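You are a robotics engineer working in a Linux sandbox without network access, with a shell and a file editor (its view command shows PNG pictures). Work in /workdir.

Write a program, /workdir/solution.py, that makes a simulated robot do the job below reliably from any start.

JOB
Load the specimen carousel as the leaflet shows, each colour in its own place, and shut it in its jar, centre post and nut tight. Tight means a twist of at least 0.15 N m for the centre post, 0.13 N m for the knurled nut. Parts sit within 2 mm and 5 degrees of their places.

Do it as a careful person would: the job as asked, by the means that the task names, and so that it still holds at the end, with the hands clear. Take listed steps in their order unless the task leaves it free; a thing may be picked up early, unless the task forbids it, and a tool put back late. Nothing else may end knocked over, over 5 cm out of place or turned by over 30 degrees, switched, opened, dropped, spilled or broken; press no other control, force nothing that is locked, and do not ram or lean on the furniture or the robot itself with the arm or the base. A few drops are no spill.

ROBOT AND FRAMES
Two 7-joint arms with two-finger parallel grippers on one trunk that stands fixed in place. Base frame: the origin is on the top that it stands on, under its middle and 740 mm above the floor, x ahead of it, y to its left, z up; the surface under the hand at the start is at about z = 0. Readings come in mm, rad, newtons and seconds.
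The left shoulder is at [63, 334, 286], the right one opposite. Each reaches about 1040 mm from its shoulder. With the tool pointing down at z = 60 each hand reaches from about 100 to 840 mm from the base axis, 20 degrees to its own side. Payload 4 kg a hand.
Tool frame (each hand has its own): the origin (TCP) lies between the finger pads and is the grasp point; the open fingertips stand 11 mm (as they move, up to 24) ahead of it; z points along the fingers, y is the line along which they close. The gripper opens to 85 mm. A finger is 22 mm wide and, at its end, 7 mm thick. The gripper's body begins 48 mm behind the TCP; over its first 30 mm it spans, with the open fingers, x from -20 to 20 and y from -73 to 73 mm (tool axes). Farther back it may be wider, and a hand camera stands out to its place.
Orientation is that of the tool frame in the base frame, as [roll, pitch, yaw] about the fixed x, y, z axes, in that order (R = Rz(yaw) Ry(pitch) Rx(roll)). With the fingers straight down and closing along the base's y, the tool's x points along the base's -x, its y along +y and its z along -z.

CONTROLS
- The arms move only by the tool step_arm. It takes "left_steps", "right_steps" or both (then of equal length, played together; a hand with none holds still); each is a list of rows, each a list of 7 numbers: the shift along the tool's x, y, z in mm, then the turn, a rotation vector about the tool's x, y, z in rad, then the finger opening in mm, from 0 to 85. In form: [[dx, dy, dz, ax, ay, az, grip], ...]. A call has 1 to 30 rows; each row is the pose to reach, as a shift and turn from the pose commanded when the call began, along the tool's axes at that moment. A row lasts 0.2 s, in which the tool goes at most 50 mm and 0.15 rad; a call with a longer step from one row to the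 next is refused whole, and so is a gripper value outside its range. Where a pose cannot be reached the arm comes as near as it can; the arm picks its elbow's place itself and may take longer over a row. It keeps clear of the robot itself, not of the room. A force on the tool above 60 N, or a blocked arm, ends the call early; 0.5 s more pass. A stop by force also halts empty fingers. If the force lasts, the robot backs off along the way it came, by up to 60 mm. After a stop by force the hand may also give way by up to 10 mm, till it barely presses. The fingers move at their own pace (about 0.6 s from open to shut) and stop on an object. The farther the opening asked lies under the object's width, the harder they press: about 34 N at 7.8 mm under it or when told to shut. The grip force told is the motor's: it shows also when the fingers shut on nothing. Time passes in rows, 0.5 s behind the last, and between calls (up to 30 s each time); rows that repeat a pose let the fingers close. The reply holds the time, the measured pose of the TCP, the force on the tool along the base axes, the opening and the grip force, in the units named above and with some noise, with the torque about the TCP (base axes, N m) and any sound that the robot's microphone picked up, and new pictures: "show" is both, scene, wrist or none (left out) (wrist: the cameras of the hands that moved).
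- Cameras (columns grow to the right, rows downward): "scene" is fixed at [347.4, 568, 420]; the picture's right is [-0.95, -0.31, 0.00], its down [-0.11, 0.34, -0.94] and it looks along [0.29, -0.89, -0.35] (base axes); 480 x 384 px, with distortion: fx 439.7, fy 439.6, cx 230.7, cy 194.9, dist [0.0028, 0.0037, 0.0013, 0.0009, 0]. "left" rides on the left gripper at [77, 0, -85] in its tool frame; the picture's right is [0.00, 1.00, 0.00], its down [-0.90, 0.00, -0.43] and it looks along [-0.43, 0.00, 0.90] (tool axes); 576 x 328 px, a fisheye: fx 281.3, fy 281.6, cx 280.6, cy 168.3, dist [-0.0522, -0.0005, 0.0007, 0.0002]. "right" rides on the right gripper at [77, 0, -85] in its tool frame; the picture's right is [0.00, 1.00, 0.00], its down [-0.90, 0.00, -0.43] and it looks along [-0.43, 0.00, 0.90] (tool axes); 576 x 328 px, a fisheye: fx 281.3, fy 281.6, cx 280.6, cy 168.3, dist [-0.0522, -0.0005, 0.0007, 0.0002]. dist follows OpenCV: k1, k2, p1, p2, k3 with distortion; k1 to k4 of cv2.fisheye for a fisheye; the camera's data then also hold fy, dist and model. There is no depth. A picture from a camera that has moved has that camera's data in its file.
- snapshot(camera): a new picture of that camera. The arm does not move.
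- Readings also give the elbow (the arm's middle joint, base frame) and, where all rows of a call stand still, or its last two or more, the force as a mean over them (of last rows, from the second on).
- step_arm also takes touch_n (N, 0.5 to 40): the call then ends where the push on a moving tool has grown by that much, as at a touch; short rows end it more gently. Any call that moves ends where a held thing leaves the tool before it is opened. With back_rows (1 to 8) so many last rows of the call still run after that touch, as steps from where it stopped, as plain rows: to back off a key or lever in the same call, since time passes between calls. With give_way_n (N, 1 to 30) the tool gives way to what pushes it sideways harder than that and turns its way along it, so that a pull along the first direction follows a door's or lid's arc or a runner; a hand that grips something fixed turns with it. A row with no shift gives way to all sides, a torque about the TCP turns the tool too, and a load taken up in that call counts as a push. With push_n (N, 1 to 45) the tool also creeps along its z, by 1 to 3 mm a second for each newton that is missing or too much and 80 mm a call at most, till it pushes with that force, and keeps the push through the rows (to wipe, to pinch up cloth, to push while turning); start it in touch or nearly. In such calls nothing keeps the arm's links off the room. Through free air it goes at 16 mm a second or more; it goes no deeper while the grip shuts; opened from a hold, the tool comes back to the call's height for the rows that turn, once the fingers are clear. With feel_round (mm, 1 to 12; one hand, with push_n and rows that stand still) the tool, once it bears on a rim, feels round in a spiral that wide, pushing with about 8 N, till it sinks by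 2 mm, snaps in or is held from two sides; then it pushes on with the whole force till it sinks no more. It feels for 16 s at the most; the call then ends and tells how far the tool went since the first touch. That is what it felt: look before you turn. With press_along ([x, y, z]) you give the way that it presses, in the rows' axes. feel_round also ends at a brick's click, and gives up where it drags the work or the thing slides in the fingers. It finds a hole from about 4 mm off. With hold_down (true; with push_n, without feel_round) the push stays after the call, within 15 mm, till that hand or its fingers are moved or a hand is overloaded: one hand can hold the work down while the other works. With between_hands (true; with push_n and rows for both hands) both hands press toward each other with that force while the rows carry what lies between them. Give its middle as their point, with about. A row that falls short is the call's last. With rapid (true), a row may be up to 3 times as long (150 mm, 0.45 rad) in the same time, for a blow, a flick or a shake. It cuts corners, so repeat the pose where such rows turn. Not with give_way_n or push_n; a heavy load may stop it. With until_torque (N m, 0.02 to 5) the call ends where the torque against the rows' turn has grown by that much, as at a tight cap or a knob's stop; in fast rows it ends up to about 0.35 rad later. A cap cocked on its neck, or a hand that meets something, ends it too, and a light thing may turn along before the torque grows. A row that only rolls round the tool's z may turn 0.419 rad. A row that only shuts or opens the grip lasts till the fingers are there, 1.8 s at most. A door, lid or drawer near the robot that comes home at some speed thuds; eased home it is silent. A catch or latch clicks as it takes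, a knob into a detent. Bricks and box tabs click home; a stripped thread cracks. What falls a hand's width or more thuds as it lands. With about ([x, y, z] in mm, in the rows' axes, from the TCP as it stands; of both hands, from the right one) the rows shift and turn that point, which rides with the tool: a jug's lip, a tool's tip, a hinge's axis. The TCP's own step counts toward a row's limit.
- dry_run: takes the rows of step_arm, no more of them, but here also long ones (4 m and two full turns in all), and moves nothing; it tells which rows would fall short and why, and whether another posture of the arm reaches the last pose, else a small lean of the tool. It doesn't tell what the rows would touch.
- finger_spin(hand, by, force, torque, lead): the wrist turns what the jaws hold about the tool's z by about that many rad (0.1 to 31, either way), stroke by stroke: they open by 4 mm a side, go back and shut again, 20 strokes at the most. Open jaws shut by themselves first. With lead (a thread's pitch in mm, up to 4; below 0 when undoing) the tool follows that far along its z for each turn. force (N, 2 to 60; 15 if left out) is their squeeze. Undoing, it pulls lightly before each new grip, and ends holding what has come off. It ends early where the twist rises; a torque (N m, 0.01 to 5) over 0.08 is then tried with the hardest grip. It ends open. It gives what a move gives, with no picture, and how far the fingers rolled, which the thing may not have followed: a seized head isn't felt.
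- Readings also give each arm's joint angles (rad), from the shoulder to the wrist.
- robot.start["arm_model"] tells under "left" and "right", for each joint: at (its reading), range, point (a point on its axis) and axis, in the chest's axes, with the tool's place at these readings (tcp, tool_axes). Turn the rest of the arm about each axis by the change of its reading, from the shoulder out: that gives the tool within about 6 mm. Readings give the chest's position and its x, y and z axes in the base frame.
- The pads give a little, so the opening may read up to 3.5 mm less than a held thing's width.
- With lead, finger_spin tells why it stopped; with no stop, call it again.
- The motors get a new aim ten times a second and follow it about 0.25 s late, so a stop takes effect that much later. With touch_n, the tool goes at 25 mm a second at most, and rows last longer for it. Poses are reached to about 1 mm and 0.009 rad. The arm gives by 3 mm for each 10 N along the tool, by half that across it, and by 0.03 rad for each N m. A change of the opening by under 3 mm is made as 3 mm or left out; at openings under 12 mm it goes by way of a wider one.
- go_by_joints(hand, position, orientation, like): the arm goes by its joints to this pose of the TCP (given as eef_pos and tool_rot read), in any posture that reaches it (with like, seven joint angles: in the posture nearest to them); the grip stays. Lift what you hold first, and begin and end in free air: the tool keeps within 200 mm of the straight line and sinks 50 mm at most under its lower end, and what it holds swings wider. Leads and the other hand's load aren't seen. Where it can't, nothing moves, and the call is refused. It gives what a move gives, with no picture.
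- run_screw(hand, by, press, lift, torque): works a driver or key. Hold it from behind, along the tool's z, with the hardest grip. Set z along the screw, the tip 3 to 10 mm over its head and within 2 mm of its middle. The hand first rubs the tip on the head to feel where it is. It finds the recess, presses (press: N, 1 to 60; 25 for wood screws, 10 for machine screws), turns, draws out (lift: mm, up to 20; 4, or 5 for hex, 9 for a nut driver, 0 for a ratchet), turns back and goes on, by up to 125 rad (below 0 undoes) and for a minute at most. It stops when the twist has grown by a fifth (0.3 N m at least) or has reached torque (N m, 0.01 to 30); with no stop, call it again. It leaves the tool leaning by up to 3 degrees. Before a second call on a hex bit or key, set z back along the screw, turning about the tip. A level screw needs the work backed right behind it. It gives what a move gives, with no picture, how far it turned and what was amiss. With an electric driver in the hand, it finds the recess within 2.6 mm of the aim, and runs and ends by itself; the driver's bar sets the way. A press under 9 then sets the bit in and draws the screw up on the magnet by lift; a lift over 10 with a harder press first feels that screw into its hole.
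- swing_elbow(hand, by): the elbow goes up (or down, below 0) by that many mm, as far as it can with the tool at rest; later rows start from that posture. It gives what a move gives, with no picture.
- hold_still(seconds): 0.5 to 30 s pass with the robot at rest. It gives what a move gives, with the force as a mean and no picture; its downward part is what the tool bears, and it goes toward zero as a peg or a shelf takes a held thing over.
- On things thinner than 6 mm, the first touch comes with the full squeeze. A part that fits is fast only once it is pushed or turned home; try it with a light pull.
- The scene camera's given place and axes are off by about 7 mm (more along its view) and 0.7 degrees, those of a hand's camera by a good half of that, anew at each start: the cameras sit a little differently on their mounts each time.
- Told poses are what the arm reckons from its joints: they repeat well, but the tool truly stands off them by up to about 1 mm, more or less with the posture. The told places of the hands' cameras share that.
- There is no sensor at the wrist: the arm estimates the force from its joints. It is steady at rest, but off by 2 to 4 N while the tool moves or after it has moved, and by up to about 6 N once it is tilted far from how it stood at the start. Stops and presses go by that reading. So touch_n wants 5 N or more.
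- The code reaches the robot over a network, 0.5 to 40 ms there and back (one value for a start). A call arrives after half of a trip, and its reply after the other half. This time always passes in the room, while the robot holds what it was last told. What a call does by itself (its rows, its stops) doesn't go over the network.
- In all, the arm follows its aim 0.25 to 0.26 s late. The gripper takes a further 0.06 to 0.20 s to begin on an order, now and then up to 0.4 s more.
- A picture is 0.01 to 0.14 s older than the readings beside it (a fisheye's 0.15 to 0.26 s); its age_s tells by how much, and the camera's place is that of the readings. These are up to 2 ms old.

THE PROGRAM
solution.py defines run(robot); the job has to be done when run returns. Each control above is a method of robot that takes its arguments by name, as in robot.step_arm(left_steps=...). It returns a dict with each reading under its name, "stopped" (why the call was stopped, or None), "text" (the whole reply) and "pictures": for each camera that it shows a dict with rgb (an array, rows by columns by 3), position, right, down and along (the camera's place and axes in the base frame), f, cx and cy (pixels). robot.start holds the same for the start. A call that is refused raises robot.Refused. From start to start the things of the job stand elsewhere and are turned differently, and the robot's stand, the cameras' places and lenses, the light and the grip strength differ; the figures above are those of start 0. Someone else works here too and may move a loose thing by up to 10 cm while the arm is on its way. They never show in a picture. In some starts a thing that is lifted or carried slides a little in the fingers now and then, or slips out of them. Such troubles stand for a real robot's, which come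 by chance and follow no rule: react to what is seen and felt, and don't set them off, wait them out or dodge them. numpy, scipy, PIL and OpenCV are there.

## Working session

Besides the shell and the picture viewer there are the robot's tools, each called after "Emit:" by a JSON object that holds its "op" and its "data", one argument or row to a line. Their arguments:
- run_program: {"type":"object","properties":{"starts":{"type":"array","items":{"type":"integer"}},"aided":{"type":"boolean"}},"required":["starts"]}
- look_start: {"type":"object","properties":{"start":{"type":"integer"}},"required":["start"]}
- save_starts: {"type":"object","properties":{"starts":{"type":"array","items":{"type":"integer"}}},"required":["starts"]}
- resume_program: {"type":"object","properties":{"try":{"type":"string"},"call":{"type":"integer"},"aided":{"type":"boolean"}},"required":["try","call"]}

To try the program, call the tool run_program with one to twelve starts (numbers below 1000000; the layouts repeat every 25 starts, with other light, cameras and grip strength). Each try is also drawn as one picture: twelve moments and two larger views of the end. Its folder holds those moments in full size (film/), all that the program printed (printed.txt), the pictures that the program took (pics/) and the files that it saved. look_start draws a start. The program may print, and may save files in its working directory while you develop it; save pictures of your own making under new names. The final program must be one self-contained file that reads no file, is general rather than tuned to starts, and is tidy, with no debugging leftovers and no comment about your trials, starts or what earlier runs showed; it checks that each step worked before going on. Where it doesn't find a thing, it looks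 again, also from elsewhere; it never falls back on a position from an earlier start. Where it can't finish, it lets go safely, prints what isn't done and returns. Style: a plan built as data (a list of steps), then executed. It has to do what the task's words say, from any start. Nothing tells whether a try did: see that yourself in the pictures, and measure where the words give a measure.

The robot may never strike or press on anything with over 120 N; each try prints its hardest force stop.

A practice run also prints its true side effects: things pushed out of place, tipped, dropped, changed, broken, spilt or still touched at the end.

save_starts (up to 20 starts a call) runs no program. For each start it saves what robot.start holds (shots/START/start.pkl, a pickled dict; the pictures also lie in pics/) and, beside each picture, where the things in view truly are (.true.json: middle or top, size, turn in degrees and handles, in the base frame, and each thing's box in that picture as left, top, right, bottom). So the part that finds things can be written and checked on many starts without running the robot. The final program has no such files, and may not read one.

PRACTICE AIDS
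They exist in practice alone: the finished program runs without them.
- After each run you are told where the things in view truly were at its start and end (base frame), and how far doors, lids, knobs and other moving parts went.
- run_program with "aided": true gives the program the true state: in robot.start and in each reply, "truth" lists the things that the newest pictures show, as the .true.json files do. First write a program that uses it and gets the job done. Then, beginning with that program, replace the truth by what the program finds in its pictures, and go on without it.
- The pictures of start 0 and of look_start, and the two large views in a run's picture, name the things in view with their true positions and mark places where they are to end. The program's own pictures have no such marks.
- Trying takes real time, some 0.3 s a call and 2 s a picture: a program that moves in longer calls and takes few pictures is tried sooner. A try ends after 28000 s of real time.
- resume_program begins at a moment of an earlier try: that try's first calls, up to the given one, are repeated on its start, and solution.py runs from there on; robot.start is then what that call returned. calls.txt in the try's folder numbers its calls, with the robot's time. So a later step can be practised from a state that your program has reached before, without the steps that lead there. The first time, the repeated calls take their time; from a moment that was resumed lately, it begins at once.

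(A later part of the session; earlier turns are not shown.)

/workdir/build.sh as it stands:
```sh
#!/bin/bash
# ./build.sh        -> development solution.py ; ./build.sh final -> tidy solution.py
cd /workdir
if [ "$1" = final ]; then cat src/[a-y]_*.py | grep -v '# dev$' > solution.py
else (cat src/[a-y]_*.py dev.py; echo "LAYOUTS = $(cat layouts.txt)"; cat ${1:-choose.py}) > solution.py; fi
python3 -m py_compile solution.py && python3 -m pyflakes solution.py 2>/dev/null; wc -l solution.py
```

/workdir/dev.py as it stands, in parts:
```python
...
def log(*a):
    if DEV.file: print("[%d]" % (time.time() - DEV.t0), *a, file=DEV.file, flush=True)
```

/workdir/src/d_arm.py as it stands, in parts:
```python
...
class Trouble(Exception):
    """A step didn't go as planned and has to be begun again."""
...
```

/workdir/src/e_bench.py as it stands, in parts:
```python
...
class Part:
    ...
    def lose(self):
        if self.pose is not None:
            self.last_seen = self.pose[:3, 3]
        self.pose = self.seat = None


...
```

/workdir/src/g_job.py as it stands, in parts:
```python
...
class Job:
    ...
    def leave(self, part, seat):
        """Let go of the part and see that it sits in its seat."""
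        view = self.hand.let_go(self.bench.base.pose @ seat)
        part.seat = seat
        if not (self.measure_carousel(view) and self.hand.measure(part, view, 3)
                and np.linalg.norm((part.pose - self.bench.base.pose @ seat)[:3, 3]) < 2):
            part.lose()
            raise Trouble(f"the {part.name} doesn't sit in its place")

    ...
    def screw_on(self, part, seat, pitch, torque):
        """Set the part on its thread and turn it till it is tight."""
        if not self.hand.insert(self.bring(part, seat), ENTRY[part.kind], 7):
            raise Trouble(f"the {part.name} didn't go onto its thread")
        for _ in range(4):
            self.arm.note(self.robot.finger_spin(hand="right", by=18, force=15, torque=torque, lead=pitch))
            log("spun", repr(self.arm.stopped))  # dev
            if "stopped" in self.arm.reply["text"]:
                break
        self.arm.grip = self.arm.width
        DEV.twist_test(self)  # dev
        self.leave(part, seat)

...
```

```bash
cd /workdir; cat src/h_plan.py dev.py choose.py mock.py tlib.py; cat layouts.txt
```

```text
# ---------------------------------------------------------------- the plan

# The leaflet's places, in degrees from the key pin, anticlockwise as seen from above, in its order.
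MOUNTS = {"black": 60, "red": 300, "green": 180}
STUBS = {"yellow": 36, "black": 72, "orange": 108, "blue": 144, "white": 180,
         "red": 216, "teal": 252, "pink": 288, "green": 324, "purple": 0}
ATTEMPTS = 5


@dataclass
class Step:
    title: str
    action: callable
    arguments: tuple = ()


def seat_at(height, radius=0, degrees=0):
    return pose_of(polar(radius, np.radians(degrees), height))


def make_plan():
    def fitting(name, kind, paint, seat):
        return Step(f"put the {name} in its place", Job.fit, (Part(name, kind, paint), seat))

    def screwing(name, kind, paint, seat, pitch, torque):
        return Step(f"screw the {name} tight", Job.screw_on, (Part(name, kind, paint), seat, pitch, torque))

    return [
        Step("move the left hand aside", Job.park_idle_hand),
        Step("find the parts", Job.survey),
        fitting("plate", "plate", "white", seat_at(PLATE_SEAT)),
        screwing("centre post", "post", "brass", seat_at(44), 1.25, 0.24),
        *(fitting(f"{paint} mount", "mount", paint, seat_at(24, 34, degrees)) for paint, degrees in MOUNTS.items()),
        *(fitting(f"{paint} mount's collar", "collar", "copper", seat_at(34, 34, degrees)) for paint, degrees in MOUNTS.items()),
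        *(fitting(f"{paint} stub", "stub", paint, seat_at(PLATE_TOP, 66, degrees)) for paint, degrees in STUBS.items()),
        fitting("lid", "lid", "white", seat_at(16)),
        screwing("knurled nut", "nut", "black", seat_at(82), 1.0, 0.21),
    ]


def carry_out(job, step):
    """Try the step till it works; tell whether it did."""
    for _ in range(ATTEMPTS):
        log("=== STEP", step.title)  # dev
        try:
            step.action(job, *step.arguments)
            return True
        except (Trouble, job.robot.Refused) as trouble:
            print(f"{step.title}: {trouble}")
            log("TROUBLE", trouble)  # dev
            job.recover()
    return False


def run(robot):
    robot = DEV.begin(robot)  # dev
    plan = make_plan()
    job = Job(robot, [step.arguments[0] for step in plan if step.arguments])
    plan = DEV.choose(job, plan)  # dev
    while plan and carry_out(job, plan[0]):
        plan.pop(0)
    try:
        job.withdraw()
    except (Trouble, robot.Refused) as trouble:
        print(f"withdraw the hand: {trouble}")
    print("Not done: " + "; ".join(step.title for step in plan) if plan else "The carousel is loaded and shut in its jar.")
    DEV.end()  # dev


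# ---- development harness
import pickle, time
np.set_printoptions(precision=2, suppress=True, linewidth=220)
class Dev:
    def __init__(s): s.n = 0; s.texts = []; s.meta = {}; s.job = None; s.file = None; s.t0 = time.time()
    def begin(s, robot):
        s.robot = robot; s.start = robot.start; s.Refused = robot.Refused; s.file = open("log.txt", "w")
        s.layout = int(np.linalg.norm(np.array(LAYOUTS) - robot.start["right_eef_pos"], axis=1).argmin())
        return s
    def __getattr__(s, name):
        def call(**kw):
            s.n += 1
            r = getattr(s.robot, name)(**kw)
            rest = " ".join(l for l in r["text"].split("\n") if not l.startswith(("left_", "right_", "time", "chest", "right joints", "left joints")))
            s.texts.append(rest)
            if "right_eef_pos" in r:
                o = {k: v for k, v in kw.items() if not k.endswith("steps") and k not in ("hand", "like", "position", "orientation", "press_along")}
                log("  #%d %s[%d] %s t=%.1f p=%s rot=%s F=%s Tz=%.2f w=%.1f/%.0f q=%s %s" % (s.n, name[:4], len(kw.get("right_steps", ())), o, r["time"], r["right_eef_pos"], np.round(r["right_tool_rot"], 3).tolist(), r["right_contact_force"], r["right_ft_torque"][2], r["right_width"], r["right_grasp_force"], np.round(r["right_joint angles"], 1), rest[:260]))
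                if s.job:
                    j = s.job; h = j.hand
                    s.meta[s.n] = dict(pos=r["right_eef_pos"], rot=r["right_tool_rot"], width=r["right_width"], mount=h.camera.mount, grey=h.camera.grey, held=h.held and h.held.name, hold=None if h.hold is None else h.hold.copy(), base=j.bench.base.pose, rack=list(j.bench.rack), free_top=list(j.bench.free_top), grip=h.arm.grip,
                                       parts={p.name: (p.kind, p.paint, None if p.pose is None else p.pose.copy(), p.seat) for p in j.bench.parts})
                    if s.n % 5 == 0: s.end()
            return r
        return call
    def end(s): pickle.dump(s.meta, open("meta.pkl", "wb"))
    def twist_test(s, job):
        arm = job.arm; w = arm.width
        def tz(n=6): return np.mean([s.robot.hold_still(seconds=0.5)["right_ft_torque"][2] for _ in range(n)])
        if VARIANT != "twist": return
        st = arm.stance
        if arm.roll < -2.3: arm.move(st + [0, 0, 0, 1.0, 0]); st = arm.stance
        t0 = tz(); arm.jaws(0); t1 = tz(); out = []
        for a in (0.03, 0.1, 0.3):
            arm.move(st - [0, 0, 0, a, 0]); out.append((a, round(float(st[3] - arm.stance_of(arm.pose)[3]), 3), round(tz(), 3)))
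        arm.jaws(w); log("twist open %.3f shut %.3f" % (t0, t1), out, "open %.3f" % tz())
    def choose(s, job, plan):
        s.job = job
        return choose(s, job, plan)
DEV = Dev()
def log(*a):
    if DEV.file: print("[%d]" % (time.time() - DEV.t0), *a, file=DEV.file, flush=True)
VARIANT = 0
def drop_test(job, part, seat):
    hand, arm = job.hand, job.arm; rng = np.random.default_rng(DEV.n)
    hand.take(part)
    goal = raised(hand.release_stance((job.bench.base.pose @ seat)[:3, 3], arm.stance[3]), ENTRY[part.kind] + 21)
    lift, *corners = hand.route(goal, arm.width)
    st = [arm.within_reach(x) for x in along(arm.stance, [lift], 20) + along(lift, [*corners, goal], 40)]
    k = int(rng.integers(1, len(st) - 1)); st = st[:k + 3]; inv = np.linalg.inv(arm.aim); rows = []
    for i, x in enumerate(st):
        d = inv @ tool_pose(x); rows.append([*d[:3, 3].tolist(), *Rotation.from_matrix(d[:3, :3]).as_rotvec().tolist(), 0.0 if i < k else part.shape.width + 10.0])
    arm.note(job.robot.step_arm(right_steps=rows), tool_pose(st[-1])); arm.grip = rows[-1][6]; arm.true_up()
    hand.held = None; at = st[min(k + 1, len(st) - 1)][:3]; part.pose = None
    log("DROP", part.name, "row", k, "at", st[k][:3], at)
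    hand.travel(np.r_[at[:2], 150, 0, 0.1], grip=OPEN)
def look_all(job):
    c = job.bench.base.pose[:3, 3]
    for x, y, h in ((0, 0, 0), (0, 0, 1.3), (0, 130, 1.3), (0, 130, -1), (-40, 260, 0), (110, 0, 0), (110, 0, -1.2)):
        job.hand.travel(job.arm.within_reach(np.r_[c[0] + x, c[1] + y, 125, h, 0]), grip=OPEN)
def choose(s, job, plan):
    global VARIANT
    of = lambda *kinds: [st for st in plan if not st.arguments or st.arguments[0].kind in kinds]
    if s.layout in (0, 20): return of("plate", "stub")
    if s.layout in (1, 2):
        rest = [st for st in plan if st.arguments and st.arguments[0].kind in (("stub",) if s.layout == 1 else ("stub", "mount", "collar", "nut", "post"))]
        return of("plate") + [Step("drop", drop_test, st.arguments[:2]) for st in rest] + [Step("look", look_all)]
    if s.layout in (3, 4): VARIANT = "twist"
    return plan
import sys,pickle,json,importlib.util,os,time,cv2,numpy as np
os.makedirs('/tmp/mock',exist_ok=True)
spec=importlib.util.spec_from_file_location('solution','/workdir/solution.py'); S=importlib.util.module_from_spec(spec); sys.modules['solution']=S; spec.loader.exec_module(S)
from scipy.spatial.transform import Rotation as Rot
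COL=dict(yellow=(220,190,40),orange=(215,110,35),red=(200,50,45),pink=(215,140,160),purple=(130,60,160),blue=(55,70,170),teal=(50,175,170),green=(60,150,62),white=(215,212,210),black=(40,40,40),brass=(170,135,50),copper=(200,120,65))
def truth(s):
    T={}
    for c in ['scene','left','right']:
        for t in json.load(open(f'/workdir/shots/{s%25}/pics/000_{c}.true.json'))['things']: T[tuple(t['centre'])]=t
    return list(T.values())
class Thing:
    def __init__(s,kind,paint,pose): s.kind,s.paint,s.pose=kind,paint,pose; s.shape=S.SHAPES[kind]
class Mock:
    class Refused(Exception): pass
    def __init__(s,seed,events=()):
        s.rng=np.random.default_rng(seed); s.start=pickle.load(open(f'/workdir/shots/{seed%25}/start.pkl','rb')); s.events=dict(events); s.n=0; s.t=0; s.lifts=0
        s.tool={k:S.pose_of(s.start[k+'_eef_pos'],Rot.from_euler('xyz',s.start[k+'_tool_rot']).as_matrix()) for k in('left','right')}; s.w=85; s.held=None; s.turns=0
        s.cam=S.Camera(s.start['pictures']['right'],s.tool['right']); s.cam.mount=s.cam.mount@S.shifted(np.eye(4),s.rng.normal(size=6)*[2,2,2,.004,.004,.004])
        v,u=np.mgrid[:328,:576]; d=(np.dstack([u,v])-s.cam.middle)/s.cam.focal; r=np.linalg.norm(d,axis=2); th=r.copy()
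        for _ in range(6): th=r/np.polyval(s.cam.bend,th**2)
        s.rays=np.dstack([d/r[...,None]*np.sin(th)[...,None],np.cos(th)]).astype(np.float32)
        T=truth(seed); g=lambda n:[t for t in T if t['name']==n]; at=lambda t,z=0,y=0:S.pose_of([*t[:2],z],S.turn(y*S.UP))
        s.things=[Thing('base','black',at(g('jar base')[0]['centre'],0,.8)),Thing('plate','white',at(g('carousel plate')[0]['centre'],0,1.4))]
        s.things+=[Thing('mount',p,at(t['centre'])) for p,t in zip(S.MOUNTS,g('small mount'))]+[Thing('collar','copper',at(t['centre'])) for t in g('grounding collar')]
        st=[np.array(t['centre']) for t in g('pin stub')]
        while len(st)<10:
            c=st[s.rng.integers(len(st))]+S.polar(48,s.rng.uniform(0,7))
            if min(np.linalg.norm(c-o) for o in st)>47: st.append(c)
        s.things+=[Thing('stub',p,at(c,12)) for p,c in zip(S.STUBS,st)]+[Thing('rack','black',at(c)) for c in st]
        for kind,p,c in(('lid','white',(750,-570)),('post','brass',(730,-280)),('nut','black',(650,-200))):
            for k in range(999):
                q=np.array(c)+s.rng.normal(size=2)*k/3
                if all(np.linalg.norm(q-o.pose[:2,3])>o.shape.radius+S.SHAPES[kind].radius+20 for o in s.things): break
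            s.things.append(Thing(kind,p,at(q)))
    def find(s,kind,paint=None): return next(t for t in s.things if t.kind==kind and paint in(None,t.paint))
    def render(s):
        eye=s.tool['right']@s.cam.mount; D=s.rays@eye[:3,:3].T.astype(np.float32); o=eye[:3,3]
        depth=np.where(D[...,2]<-1e-3,-o[2]/np.minimum(D[...,2],-1e-3),1e5); im=np.full((328,576,3),140,np.float32); inv=np.linalg.inv(eye)
        for t in sorted(s.things,key=lambda t:t.kind=='lid'):
            px=s.cam.pixels(S.moved(inv@t.pose,S.part_points(t.shape))); lo=np.maximum(px.min(0).astype(int)-3,0); hi=px.max(0).astype(int)+4
            if (hi<=0).any(): continue
            sl=np.s_[lo[1]:hi[1],lo[0]:hi[0]]; d=D[sl]@t.pose[:3,:3]; e=S.moved(np.linalg.inv(t.pose),o)
            if not d.size: continue
            for k,(R,z0,z1) in enumerate(t.shape.drums):
                a=(d[...,:2]**2).sum(2)+1e-12; b=d[...,:2]@e[:2]; disc=b*b-a*(e[:2]@e[:2]-R*R); q=np.sqrt(np.maximum(disc,0)); ta,tb=(z0-e[2])/d[...,2],(z1-e[2])/d[...,2]
                tin=np.maximum((-b-q)/a,np.minimum(ta,tb)); hit=(disc>0)&(tin<np.minimum((-b+q)/a,np.maximum(ta,tb)))&(tin>0)&(tin<depth[sl]+.01)
                P=e+tin[...,None]*d; top=P[...,2]>z1-.01; r=np.hypot(P[...,0],P[...,1]); c=np.tile(np.float32(COL[t.paint]),d.shape[:2]+(1,))
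                if t.kind=='rack': c[:]=90
                if (t.kind,k) in(('stub',0),('stub',2),('post',1),('base',2)): c[:]=185
                if t.kind=='base': c[top&(abs(np.linalg.norm((P+d/d[...,2:])[...,:2],axis=2)-87.5)<1.3)]=(200,70,40)
                if t.kind=='mount': c[top&(r<4.6)]=200
                if t.kind=='collar': c[top&(r<10.4)]=80
                if t.kind in('plate','lid') and k: c[top&(r<t.shape.marks[0][0])]=30
                if t.kind=='plate':
                    kk=np.hypot(P[...,0]-42,P[...,1]); c[top&(kk<6.8)]=(200,50,40); c[top&(kk<4.8)]=215; c[top&(kk<3.5)]=30
                    for h in S.polar(66,np.radians(np.arange(0,360,36))): c[top&(np.linalg.norm(P[...,:2]-h[:2],axis=2)<2)]=30
                c[~top]*=.65
                if (t.kind,k)==('lid',0): c=im[sl]*np.where(top[...,None],(.8,.9,.88),(.62,.75,.73))
                im[sl][hit]=c[hit]; depth[sl][hit]=tin[hit]
            if t.kind=='base' and s.find('plate').pose[2,3]<5:
                for z in range(20,32): cv2.circle(im,tuple(int(v*16) for v in s.cam.pixels(S.moved(inv@t.pose,[42,0,z]))),int(16*3*281/np.linalg.norm(e-[42,0,25])),(190,40,40),-1,8,4)
        im[s.cam.clear_of_fingers(s.w)==0]=20
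        im=np.clip(cv2.GaussianBlur(im,(0,0),.8)+s.rng.normal(size=im.shape)*2,0,255).astype(np.uint8); cv2.imwrite('/tmp/mock/%03d.jpg'%s.n,im[...,::-1]); return im
    def floor(s,t):
        "height of t's origin when it rests where it is"
        xy=t.pose[:2,3]; b=s.find('base').pose; rel=S.moved(np.linalg.inv(b),t.pose[:3,3]); r=np.hypot(*rel[:2]); pl=s.find('plate')
        if t.pose[2,2]<.95: return -min(S.moved(S.pose_of([0,0,0],t.pose[:3,:3]),S.part_points(t.shape))[:,2])+(30 if r<80 else 0)
        for st in S.make_plan():
            if st.arguments and st.arguments[0].kind==t.kind and np.linalg.norm(st.arguments[1][:2,3]-rel[:2])<3:
                return st.arguments[1][2,3]+(max(0,8-s.turns*1.1) if t.kind in('post','nut') else 0)
        lv=12 if any(o.kind=='rack' and np.linalg.norm(o.pose[:2,3]-xy)<30 for o in s.things) else 0 if r>95 else 30 if pl.pose[2,3]>5 and pl is not t else 15
        return lv+(8 if t.kind=='stub' and not any(o.kind=='rack' and np.linalg.norm(o.pose[:2,3]-xy)<2 for o in s.things) else 0)
    def reply(s,stopped=None,show=None,text=''):
        s.n+=1; r=dict(s.start); r.update(stopped=stopped,text=text+(stopped or ''),time=s.t,pictures={})
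        for k,p in s.tool.items():
            r[k+'_eef_pos']=list(p[:3,3].round(1).tolist()); r[k+'_tool_rot']=list(Rot.from_matrix(p[:3,:3]).as_euler('xyz'))
        p=s.tool['right']; r['right_width']=s.w; r['right_joint angles']=[0]*6+[S.wrapped(np.arctan2(p[0,1],-p[1,1])-np.arctan2(p[1,3]+334,p[0,3]-62))]
        if show: r['pictures']={'right':dict(rgb=s.render())}
        if s.n in s.events: s.events[s.n](s)
        return r
    def jaw(s,g):
        T=s.tool['right']
        if s.held and g>s.w: s.held.pose[2,3]=s.floor(s.held); s.held=None
        if not s.held and g<s.w:
            for t in s.things[::-1]:
                c=S.moved(np.linalg.inv(T)@t.pose,[0,0,t.shape.tips+3])
                if t.shape.width and abs(c[0])<12 and abs(c[1])<s.w/2-t.shape.width/2+.5 and 5<c[2]<26 and g<t.shape.width:
                    t.pose[:3,3]-=T[:3,1]*c[1]; s.held=t; s.hold=np.linalg.inv(T)@t.pose; s.w=t.shape.width-.4; s.lifts+=1; s.since=0; s.turns*=t.pose[2,3]>30; break
        if not s.held: s.w=g
    def step_arm(s,left_steps=None,right_steps=None,show=None,touch_n=None,**kw):
        side,rows=('left',left_steps) if left_steps else('right',right_steps); T0=s.tool[side]; assert 1<=len(rows)<=30; prev=np.zeros(7); s.t+=.5
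        for r in np.array(rows):
            da=(Rot.from_rotvec(r[3:6])*Rot.from_rotvec(prev[3:6]).inv()).as_rotvec(); roll=np.linalg.norm(da[:2])<1e-3 and np.linalg.norm((r-prev)[:3])<1e-3
            if np.linalg.norm((r-prev)[:3])>50 or np.linalg.norm(da)>(.419 if roll else .15): raise s.Refused('step too long %s'%(r-prev))
            prev=r; s.t+=.2; before=s.tool[side]; s.tool[side]=T0@S.pose_of(r[:3],S.turn(r[3:6]))
            if side=='left': continue
            if s.held:
                s.held.pose=s.tool[side]@s.hold; under=s.floor(s.held)-s.held.pose[2,3]; s.since+=1
                if s.held.kind in('post','nut') and under>-1.5 and roll:
                    s.turns+=da[2]/6.283
                    if s.turns>7.3 and 'until_torque' in kw: return s.reply('torque grown',show)
                if under>.5 and touch_n:
                    s.tool[side][2,3]+=under; s.held.pose[2,3]+=under; return s.reply("the commanded pose now lies on the row's line",show)
                f=s.events.get(('lift',s.lifts))
                if f and s.since==6:
                    t=s.held; f(s,t)
                    if not s.held: s.w=0; return s.reply('the held thing left the tool',show)
            s.jaw(r[6]); pts=S.moved(s.tool[side],S.hand_points(round(s.w)))
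            if s.held: pts2=S.moved(s.held.pose,S.part_points(s.held.shape))
            for t in s.things:
                if t is not s.held and np.linalg.norm((t.pose-s.tool[side])[:3,3])<220:
                    if S.gap_to(t.shape,t.pose,pts)<-.5: print('MOCK hand hits',t.kind,t.paint,'call',s.n+1)
                    if s.held and np.linalg.norm((before-s.tool[side])[:2,3])>6 and S.gap_to(t.shape,t.pose,pts2)<-.5 and s.held.kind!='lid': print('MOCK',s.held.kind,'hits',t.kind,'call',s.n+1)
        return s.reply(None,show)
    def hold_still(s,seconds): return s.reply()
    def go_by_joints(s,hand,position,orientation,like): s.tool[hand]=S.pose_of(position,Rot.from_euler('xyz',orientation).as_matrix()); return s.reply()
    def finger_spin(s,hand,by,force,torque,lead):
        s.jaw(0); t=s.held; z=t.pose[2,3]; s.turns+=by/6.283; s.jaw(s.w+8); s.tool[hand][2,3]+=t.pose[2,3]-z; s.t+=4*by
        return s.reply('it turns too hard' if s.turns>7.3 else None,text='fingers rolled: %.1f strokes: 3 '%by)
    def report(s):
        b=np.linalg.inv(s.find('base').pose); print('calls',s.n,'time %.0f'%s.t)
        for st in S.make_plan():
            if st.arguments:
                p,seat=st.arguments[:2]; e=min(np.linalg.norm((b@t.pose-seat)[:3,3]) for t in s.things if (t.kind,t.paint)==(p.kind,p.paint)); print('%s %.1f'%(p.name,e),end='; ')
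        print()
if __name__=='__main__':
    os.chdir('/tmp/mock'); m=Mock(int(sys.argv[1])); t0=time.time(); S.run(m); m.report(); print('real %.0f'%(time.time()-t0))
import glob,json,pickle,sys,time,cv2,numpy as np
np.set_printoptions(precision=2,suppress=True,linewidth=200)
for f in sorted(glob.glob('/workdir/src/[a-y]_*.py')): exec(compile(open(f).read(),f,'exec'))
from mont import mont
def log(*a): print(*a)
NOM=pose_of([77,0,-85],np.array([[0,1,0],[-0.9026,0,-0.4305],[-0.4305,0,0.9026]]).T)
def pic(png):
    j=json.load(open(png[:-4]+'.json')); j['rgb']=cv2.imread(png)[...,::-1].copy(); return j
def toolof(j):
    return pose_of(j['position'],Rotation.from_matrix(np.column_stack([j[n] for n in('right','down','along')])).as_matrix())@np.linalg.inv(NOM)
def loadrun(d,openings):
    J=[pic(f) for f in sorted(glob.glob(d+'/pics/*_right.png'))[1:]]
    cam=Camera(J[0],toolof(J[0])); return cam,[View(cam,j['rgb'],toolof(j),w) for j,w in zip(J,openings)]
def truth(s):
    T={}
    for c in ['scene','left','right']:
        for t in json.load(open(f'/workdir/shots/{s%25}/pics/000_{c}.true.json'))['things']: T[tuple(t['centre'])]=t
    return list(T.values())
def draw(view,items,scale=3,box=None,mask=False,gain=1):
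    im=np.clip(view.image[...,::-1]*140*gain,0,255).astype(np.uint8)
    if mask: im[cv2.morphologyEx(view.clear,cv2.MORPH_GRADIENT,np.ones((2,2)))>0]=(0,255,0)
    P=[view.project(moved(p,outline_from(view,s,p)[0])) for s,p in items]
    if box is None: x0=y0=0
    else:
        c=P[0].mean(0) if box[0] is None else box[:2]; h=box[2]; x0,y0=int(c[0]-h),int(c[1]-h)
        im=cv2.warpAffine(im,np.float32([[1,0,-x0],[0,1,-y0]]),(2*h,2*h))
    im=cv2.resize(im,None,fx=scale,fy=scale,interpolation=cv2.INTER_CUBIC)
    for p in P:
        for u,v in p: cv2.circle(im,(int((u-x0+.5)*scale),int((v-y0+.5)*scale)),1 if scale>4 else 0,(255,0,255) if scale<5 else (255,255,0),-1)
    return im
def dataset(s):
    cam,V=loadrun(f'runs/009_start{s}',[85]*3+[44]*3+[85]*6+[30])
    b,sc=find_seal(V[:2],(560,-350),200); cam.grey=bench_colour(V[:2],b)
    for v in V: v.__dict__.pop('image',None)
    m0=cam.mount; b,ok=calibrate(V[:2]+V[6:9],b)
    for v in V: v.__dict__.pop('clear',None)
    return cam,V,b,sc,ok,np.linalg.inv(m0)@cam.mount
class Run:
    def __init__(s,d):
        s.d=d if '/' in d else '/workdir/runs/'+d; s.meta=pickle.load(open(s.d+'/meta.pkl','rb')); s.j0=pic(s.d+'/pics/000_right.png')
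        import re; s.pics=[int(n) for n in re.findall(r"#(\d+) [^\n]*'show'",open(s.d+'/log.txt').read())]
        F=sorted(glob.glob(s.d+'/pics/*_right.png'),key=lambda f:int(f.split('/')[-1].split('_')[0]))[1:]; s.file=dict(zip(s.pics,F)); s.pics=[n for n in s.pics if n in s.meta]
    def view(s,n):
        m=s.meta[n]; last=s.meta[max(s.meta)]; cam=Camera(s.j0,toolof(s.j0)); cam.mount,cam.grey=last['mount'],last['grey']
        return View(cam,cv2.imread(s.file[n])[...,::-1].copy(),pose_of(m['pos'],Rotation.from_euler('xyz',m['rot']).as_matrix()),m['width'])
    def held(s,n):
        m=s.meta[n]; return (SHAPES[m['parts'][m['held']][0]],s.view(n).tool@m['hold']) if m['held'] else None
    def show(s,n,scale=1,box=None,over=True):
        h=s.held(n); im=draw(s.view(n),[h] if h and over else [],scale,box); cv2.putText(im,s.d[-3:]+' #%d'%n,(4,14),0,.5,(255,0,255),1); return im
def sheet(ims,cols,out='v/m1.png'):
    ims=ims+[0*ims[0]]*(-len(ims)%cols); cv2.imwrite('/workdir/'+out,np.vstack([np.hstack(ims[i:i+cols]) for i in range(0,len(ims),cols)]))
[[487.4, -425.4, 323.8], [430.3, -332.4, 312.3], [456.4, -394.8, 255.3], [469.7, -416.5, 348.7], [439.4, -446.9, 335.3], [502.0, -374.9, 249.9], [505.9, -468.0, 272.1], [489.2, -435.4, 349.2], [399.1, -450.1, 294.5], [264.6, -748.2, 301.9], [486.9, -477.6, 249.2], [508.7, -573.1, 263.4], [437.9, -321.5, 245.5], [472.0, -412.3, 347.2], [420.5, -344.4, 337.0], [435.5, -496.4, 275.5], [370.2, -273.0, 329.7], [481.1, -365.3, 244.0], [362.6, -282.5, 348.8], [468.8, -480.2, 296.6], [418.6, -345.7, 320.6], [436.1, -450.4, 340.7], [440.6, -437.9, 271.0], [491.5, -455.4, 260.0], [419.5, -345.9, 331.1]]
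```

```bash
cd /workdir; sed -i 's/max(0,8-s.turns\*1.1)/max(0,4.8-s.turns*1.15)/; s/s.turns>7.3/s.turns>4.1/g' mock.py; ./build.sh; timeout 550 python3 mock.py 3 2>&1 | tail -20; tail -30 /tmp/mock/log.txt | cut -c1-220
```

```text
1334 solution.py
put the white stub in its place: the white stub doesn't sit in its place
put the white stub in its place: the white stub is nowhere to be seen
put the white stub in its place: the white stub is nowhere to be seen
put the white stub in its place: the white stub is nowhere to be seen
put the white stub in its place: the white stub is nowhere to be seen
Not done: put the white stub in its place; put the red stub in its place; put the teal stub in its place; put the pink stub in its place; put the green stub in its place; put the purple stub in its place; put the lid in its place; screw the knurled nut tight
calls 249 time 782
plate 0.0; centre post 0.1; black mount 0.1; red mount 0.1; green mount 0.0; black mount's collar 0.1; red mount's collar 0.1; green mount's collar 0.1; yellow stub 0.3; black stub 0.3; orange stub 0.3; blue stub 0.1; white stub 0.2; red stub 305.9; teal stub 414.0; pink stub 378.1; green stub 267.3; purple stub 144.2; lid 305.0; knurled nut 185.1; 
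real 87
[74] spot white stub [(np.float64(0.0), array([ 216., -484.,    0.])), (np.float64(0.0), array([ 215., -188.,    0.]))]
[74]   #199 step[13] {'show': 'wrist'} t=733.6 p=[462.5, -595.7, 281.4] rot=[3.142, -0.445, 0.0] F=[0.0, 0.0, 0.0] Tz=0.00 w=85.0/0 q=[0.  0.  0.  0.  0.  0.  0.6] 
[75] spot white stub [(np.float64(0.0), array([ 416., -733.,    0.])), (np.float64(0.0), array([ 415., -437.,    0.]))]
[75]   #200 step[17] {'show': 'wrist'} t=737.5 p=[462.6, -95.7, 281.4] rot=[-3.142, -0.445, 0.0] F=[0.0, 0.0, 0.0] Tz=0.00 w=85.0/0 q=[ 0.   0.   0.   0.   0.   0.  -0.5] 
[76] spot white stub [(np.float64(0.29), array([393.,  53.,   0.])), (np.float64(0.0), array([ 416., -233.,    0.]))]
[76]   #201 step[18] {'show': 'wrist'} t=741.6 p=[662.5, -595.7, 281.3] rot=[3.142, -0.445, 0.0] F=[0.0, 0.0, 0.0] Tz=0.00 w=85.0/0 q=[0.  0.  0.  0.  0.  0.  0.4] 
[77] spot white stub [(np.float64(0.0), array([ 616., -734.,    0.])), (np.float64(0.0), array([ 615., -437.,    0.]))]
[77]   #202 step[14] {'show': 'wrist'} t=744.9 p=[262.6, -595.7, 281.4] rot=[3.142, -0.445, 0.0] F=[0.0, 0.0, 0.0] Tz=0.00 w=85.0/0 q=[0.  0.  0.  0.  0.  0.  0.9] 
[78] spot white stub [(np.float64(0.0), array([ 216., -733.,    0.])), (np.float64(0.0), array([ 216., -437.,    0.]))]
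[78]   #203 step[21] {'show': 'wrist'} t=749.6 p=[662.5, -95.8, 281.3] rot=[3.142, -0.445, 0.0] F=[0.0, 0.0, 0.0] Tz=0.00 w=85.0/0 q=[ 0.   0.   0.   0.   0.   0.  -0.4] 
[79] spot white stub [(np.float64(0.25), array([448.,  86.,   0.])), (np.float64(0.0), array([ 616., -234.,    0.]))]
[79]   #204 step[14] {'show': 'wrist'} t=752.9 p=[262.5, -95.7, 281.4] rot=[3.142, -0.445, 0.0] F=[0.0, 0.0, 0.0] Tz=0.00 w=85.0/0 q=[ 0.   0.   0.   0.   0.   0.  -0.9] 
[80] spot white stub [(np.float64(0.0), array([ 216., -233.,    0.])), (np.float64(0.0), array([215.,  63.,   0.]))]
[80]   #205 step[21] {'show': 'wrist'} t=757.6 p=[859.1, -345.7, 281.4] rot=[3.142, -0.445, 0.0] F=[0.0, 0.0, 0.0] Tz=0.00 w=85.0/0 q=[0. 0. 0. 0. 0. 0. 0.] 
[81] spot white stub [(np.float64(0.0), array([ 813., -483.,    0.])), (np.float64(0.0), array([ 812., -187.,    0.]))]
[81]   #206 step[10] {'show': 'wrist'} t=760.1 p=[813.6, -576.5, 281.3] rot=[-3.142, -0.445, 0.0] F=[0.0, 0.0, 0.0] Tz=0.00 w=85.0/0 q=[0.  0.  0.  0.  0.  0.  0.3] 
[82] spot white stub [(np.float64(0.0), array([ 767., -715.,    0.])), (np.float64(0.0), array([ 767., -418.,    0.]))]
[82]   #207 step[16] {'show': 'wrist'} t=763.8 p=[820.3, -110.9, 281.4] rot=[3.142, -0.445, 0.0] F=[0.0, 0.0, 0.0] Tz=0.00 w=85.0/0 q=[ 0.   0.   0.   0.   0.   0.  -0.3] 
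[83] spot white stub [(np.float64(0.0), array([ 774., -249.,    0.])), (np.float64(0.0), array([773.,  48.,   0.]))]
[83]   #208 step[15] {'show': 'wrist'} t=767.3 p=[462.5, 124.3, 281.3] rot=[3.142, -0.445, 0.0] F=[0.0, 0.0, 0.0] Tz=0.00 w=85.0/0 q=[ 0.   0.   0.   0.   0.   0.  -0.9] 
[84] spot white stub [(np.float64(0.0), array([415., 283.,   0.])), (np.float64(0.0), array([416., 301.,   0.]))]
[84]   #209 step[9] {'show': 'wrist'} t=769.6 p=[662.5, 124.3, 281.4] rot=[3.142, -0.445, 0.0] F=[0.0, 0.0, 0.0] Tz=0.00 w=85.0/0 q=[ 0.   0.   0.   0.   0.   0.  -0.7] 
[85] spot white stub [(np.float64(0.0), array([616., -13.,   0.])), (np.float64(0.0), array([615., 283.,   0.]))]
[85]   #210 step[14] {'show': 'wrist'} t=772.9 p=[262.6, 124.3, 281.4] rot=[3.142, -0.445, 0.0] F=[0.0, 0.0, 0.0] Tz=0.00 w=85.0/0 q=[ 0.   0.   0.   0.   0.   0.  -1.2] 
[86] spot white stub [(np.float64(0.0), array([216., -13.,   0.])), (np.float64(0.0), array([216., 283.,   0.]))]
[86]   #211 step[17] {'show': 'wrist'} t=776.8 p=[742.2, 41.4, 281.3] rot=[-3.142, -0.445, 0.0] F=[0.0, 0.0, 0.0] Tz=0.00 w=85.0/0 q=[ 0.   0.   0.   0.   0.   0.  -0.5] 
[87] spot white stub [(np.float64(0.0), array([696., -97.,   0.])), (np.float64(0.0), array([695., 200.,   0.]))]
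[87] TROUBLE the white stub is nowhere to be seen
[87]   #212 step[3] {} t=777.9 p=[727.3, 31.1, 321.3] rot=[3.142, -0.445, 0.0] F=[0.0, 0.0, 0.0] Tz=0.00 w=85.0/0 q=[ 0.   0.   0.   0.   0.   0.  -0.5] 
[87]   #213 step[17] {'show': 'wrist'} t=781.8 p=[517.6, -331.8, 221.4] rot=[3.142, -0.445, 0.0] F=[0.0, 0.0, 0.0] Tz=0.00 w=85.0/0 q=[ 0.  0.  0.  0.  0.  0. -0.] 
```

```bash
cd /workdir; python3 - <<'E'
import re
p='src/g_job.py'; s=open(p).read()
s=s.replace("""            part.lose()
            raise Trouble(f"the {part.name} doesn't sit in its place")""","""            log("CHECK FAILED", part.name); part.pose = self.bench.base.pose @ seat; return  # dev
            part.lose()
            raise Trouble(f"the {part.name} doesn't sit in its place")""")
s=s.replace("""ENTRY[part.kind], 7):""","""ENTRY[part.kind], 7.5):""")
open(p,'w').write(s)
E
./build.sh; timeout 550 python3 mock.py 3 2>&1 | tail -8; grep -n "CHECK\|TROUBLE" /tmp/mock/log.txt; tail -22 /tmp/mock/log.txt | cut -c1-220
```

```text
1335 solution.py
The carousel is loaded and shut in its jar.
calls 270 time 939
plate 0.0; centre post 0.1; black mount 0.1; red mount 0.1; green mount 0.0; black mount's collar 0.1; red mount's collar 0.1; green mount's collar 0.1; yellow stub 0.3; black stub 0.3; orange stub 0.3; blue stub 0.1; white stub 0.2; red stub 0.1; teal stub 0.1; pink stub 0.2; green stub 0.1; purple stub 0.2; lid 0.0; knurled nut 0.1; 
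real 32
273:[26] CHECK FAILED white stub
[31] carousel [ 555.03 -336.03    0.09] 45.6 shift [-0.01 -0.03  0.05] share 1.00
[31]   #186 step[11] {'touch_n': 7} t=643.3 p=[555.0, -336.0, 113.4] rot=[3.142, 0.0, -0.003] F=[0.0, 0.0, 0.0] Tz=0.00 w=30.6/0 q=[0. 0. 0. 0. 0. 0. 0.] the commanded pose now lies on the row's line
[31] lower knurled nut [-0.03  0.06  4.71] comp [-0.01 -0.  ]
[31]   #187 fing[0] {'by': 18, 'force': 15, 'torque': 0.21, 'lead': 1.0} t=715.3 p=[555.0, -336.0, 110.2] rot=[3.142, 0.0, -0.003] F=[0.0, 0.0, 0.0] Tz=0.00 w=38.6/0 q=[0. 0. 0. 0. 0. 0. 0.] fingers rolled: 18.0 strokes:
[31] spun None
[31]   #188 fing[0] {'by': 18, 'force': 15, 'torque': 0.21, 'lead': 1.0} t=787.3 p=[555.0, -336.0, 108.6] rot=[3.142, 0.0, -0.003] F=[0.0, 0.0, 0.0] Tz=0.00 w=38.6/0 q=[0. 0. 0. 0. 0. 0. 0.] fingers rolled: 18.0 strokes:
[31] spun 'it turns too hard'
[31]   #189 fing[0] {'by': 18, 'force': 15, 'torque': 0.21, 'lead': 1.0} t=859.3 p=[555.0, -336.0, 108.6] rot=[3.142, 0.0, -0.003] F=[0.0, 0.0, 0.0] Tz=0.00 w=38.6/0 q=[0. 0. 0. 0. 0. 0. 0.] fingers rolled: 18.0 strokes:
[31] spun 'it turns too hard'
[31]   #190 fing[0] {'by': 18, 'force': 15, 'torque': 0.21, 'lead': 1.0} t=931.3 p=[555.0, -336.0, 108.6] rot=[3.142, 0.0, -0.003] F=[0.0, 0.0, 0.0] Tz=0.00 w=38.6/0 q=[0. 0. 0. 0. 0. 0. 0.] fingers rolled: 18.0 strokes:
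[31] spun 'it turns too hard'
[31]   #191 step[1] {} t=932.0 p=[555.0, -336.0, 108.6] rot=[3.142, 0.0, -0.003] F=[0.0, 0.0, 0.0] Tz=0.00 w=30.6/0 q=[0. 0. 0. 0. 0. 0. 0.] 
[31]   #192 step[1] {} t=932.7 p=[555.0, -336.0, 108.6] rot=[-3.142, 0.0, -0.033] F=[0.0, 0.0, 0.0] Tz=0.00 w=30.6/0 q=[ 0.  0.  0.  0.  0.  0. -0.] 
[31]   #193 step[1] {} t=933.4 p=[555.0, -336.0, 108.6] rot=[-3.142, 0.0, -0.103] F=[0.0, 0.0, 0.0] Tz=0.00 w=30.6/0 q=[ 0.   0.   0.   0.   0.   0.  -0.1] 
[31]   #194 step[2] {} t=934.3 p=[555.0, -336.0, 108.6] rot=[-3.142, 0.0, -0.303] F=[0.0, 0.0, 0.0] Tz=0.00 w=30.6/0 q=[ 0.   0.   0.   0.   0.   0.  -0.3] 
[31]   #195 step[1] {} t=935.0 p=[555.0, -336.0, 108.6] rot=[-3.142, 0.0, -0.303] F=[0.0, 0.0, 0.0] Tz=0.00 w=38.6/0 q=[ 0.   0.   0.   0.   0.   0.  -0.3] 
[31] twist open 0.000 shut 0.000 [(0.03, 0.03, np.float64(0.0)), (0.1, 0.1, np.float64(0.0)), (0.3, 0.3, np.float64(0.0))] open 0.000
[31]   #196 step[1] {} t=935.7 p=[555.0, -336.0, 108.6] rot=[-3.142, 0.0, -0.303] F=[0.0, 0.0, 0.0] Tz=0.00 w=39.0/0 q=[ 0.   0.   0.   0.   0.   0.  -0.3] 
[31]   #197 step[4] {'show': 'wrist'} t=937.0 p=[555.0, -336.0, 153.6] rot=[3.142, 0.0, -0.303] F=[0.0, 0.0, 0.0] Tz=0.00 w=39.0/0 q=[ 0.   0.   0.   0.   0.   0.  -0.3] 
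[31] carousel [ 555.02 -335.96    0.04] 45.6 shift [-0.01  0.07 -0.05] share 1.00
[31] measure knurled nut shift [-0.04 -0.06  0.  ] share 0.97 paint 1.00
[32]   #198 step[9] {'show': 'wrist'} t=939.3 p=[517.6, -331.7, 221.4] rot=[-3.142, -0.445, 0.0] F=[0.0, 0.0, 0.0] Tz=0.00 w=85.0/0 q=[ 0.  0.  0.  0.  0.  0. -0.] 
```

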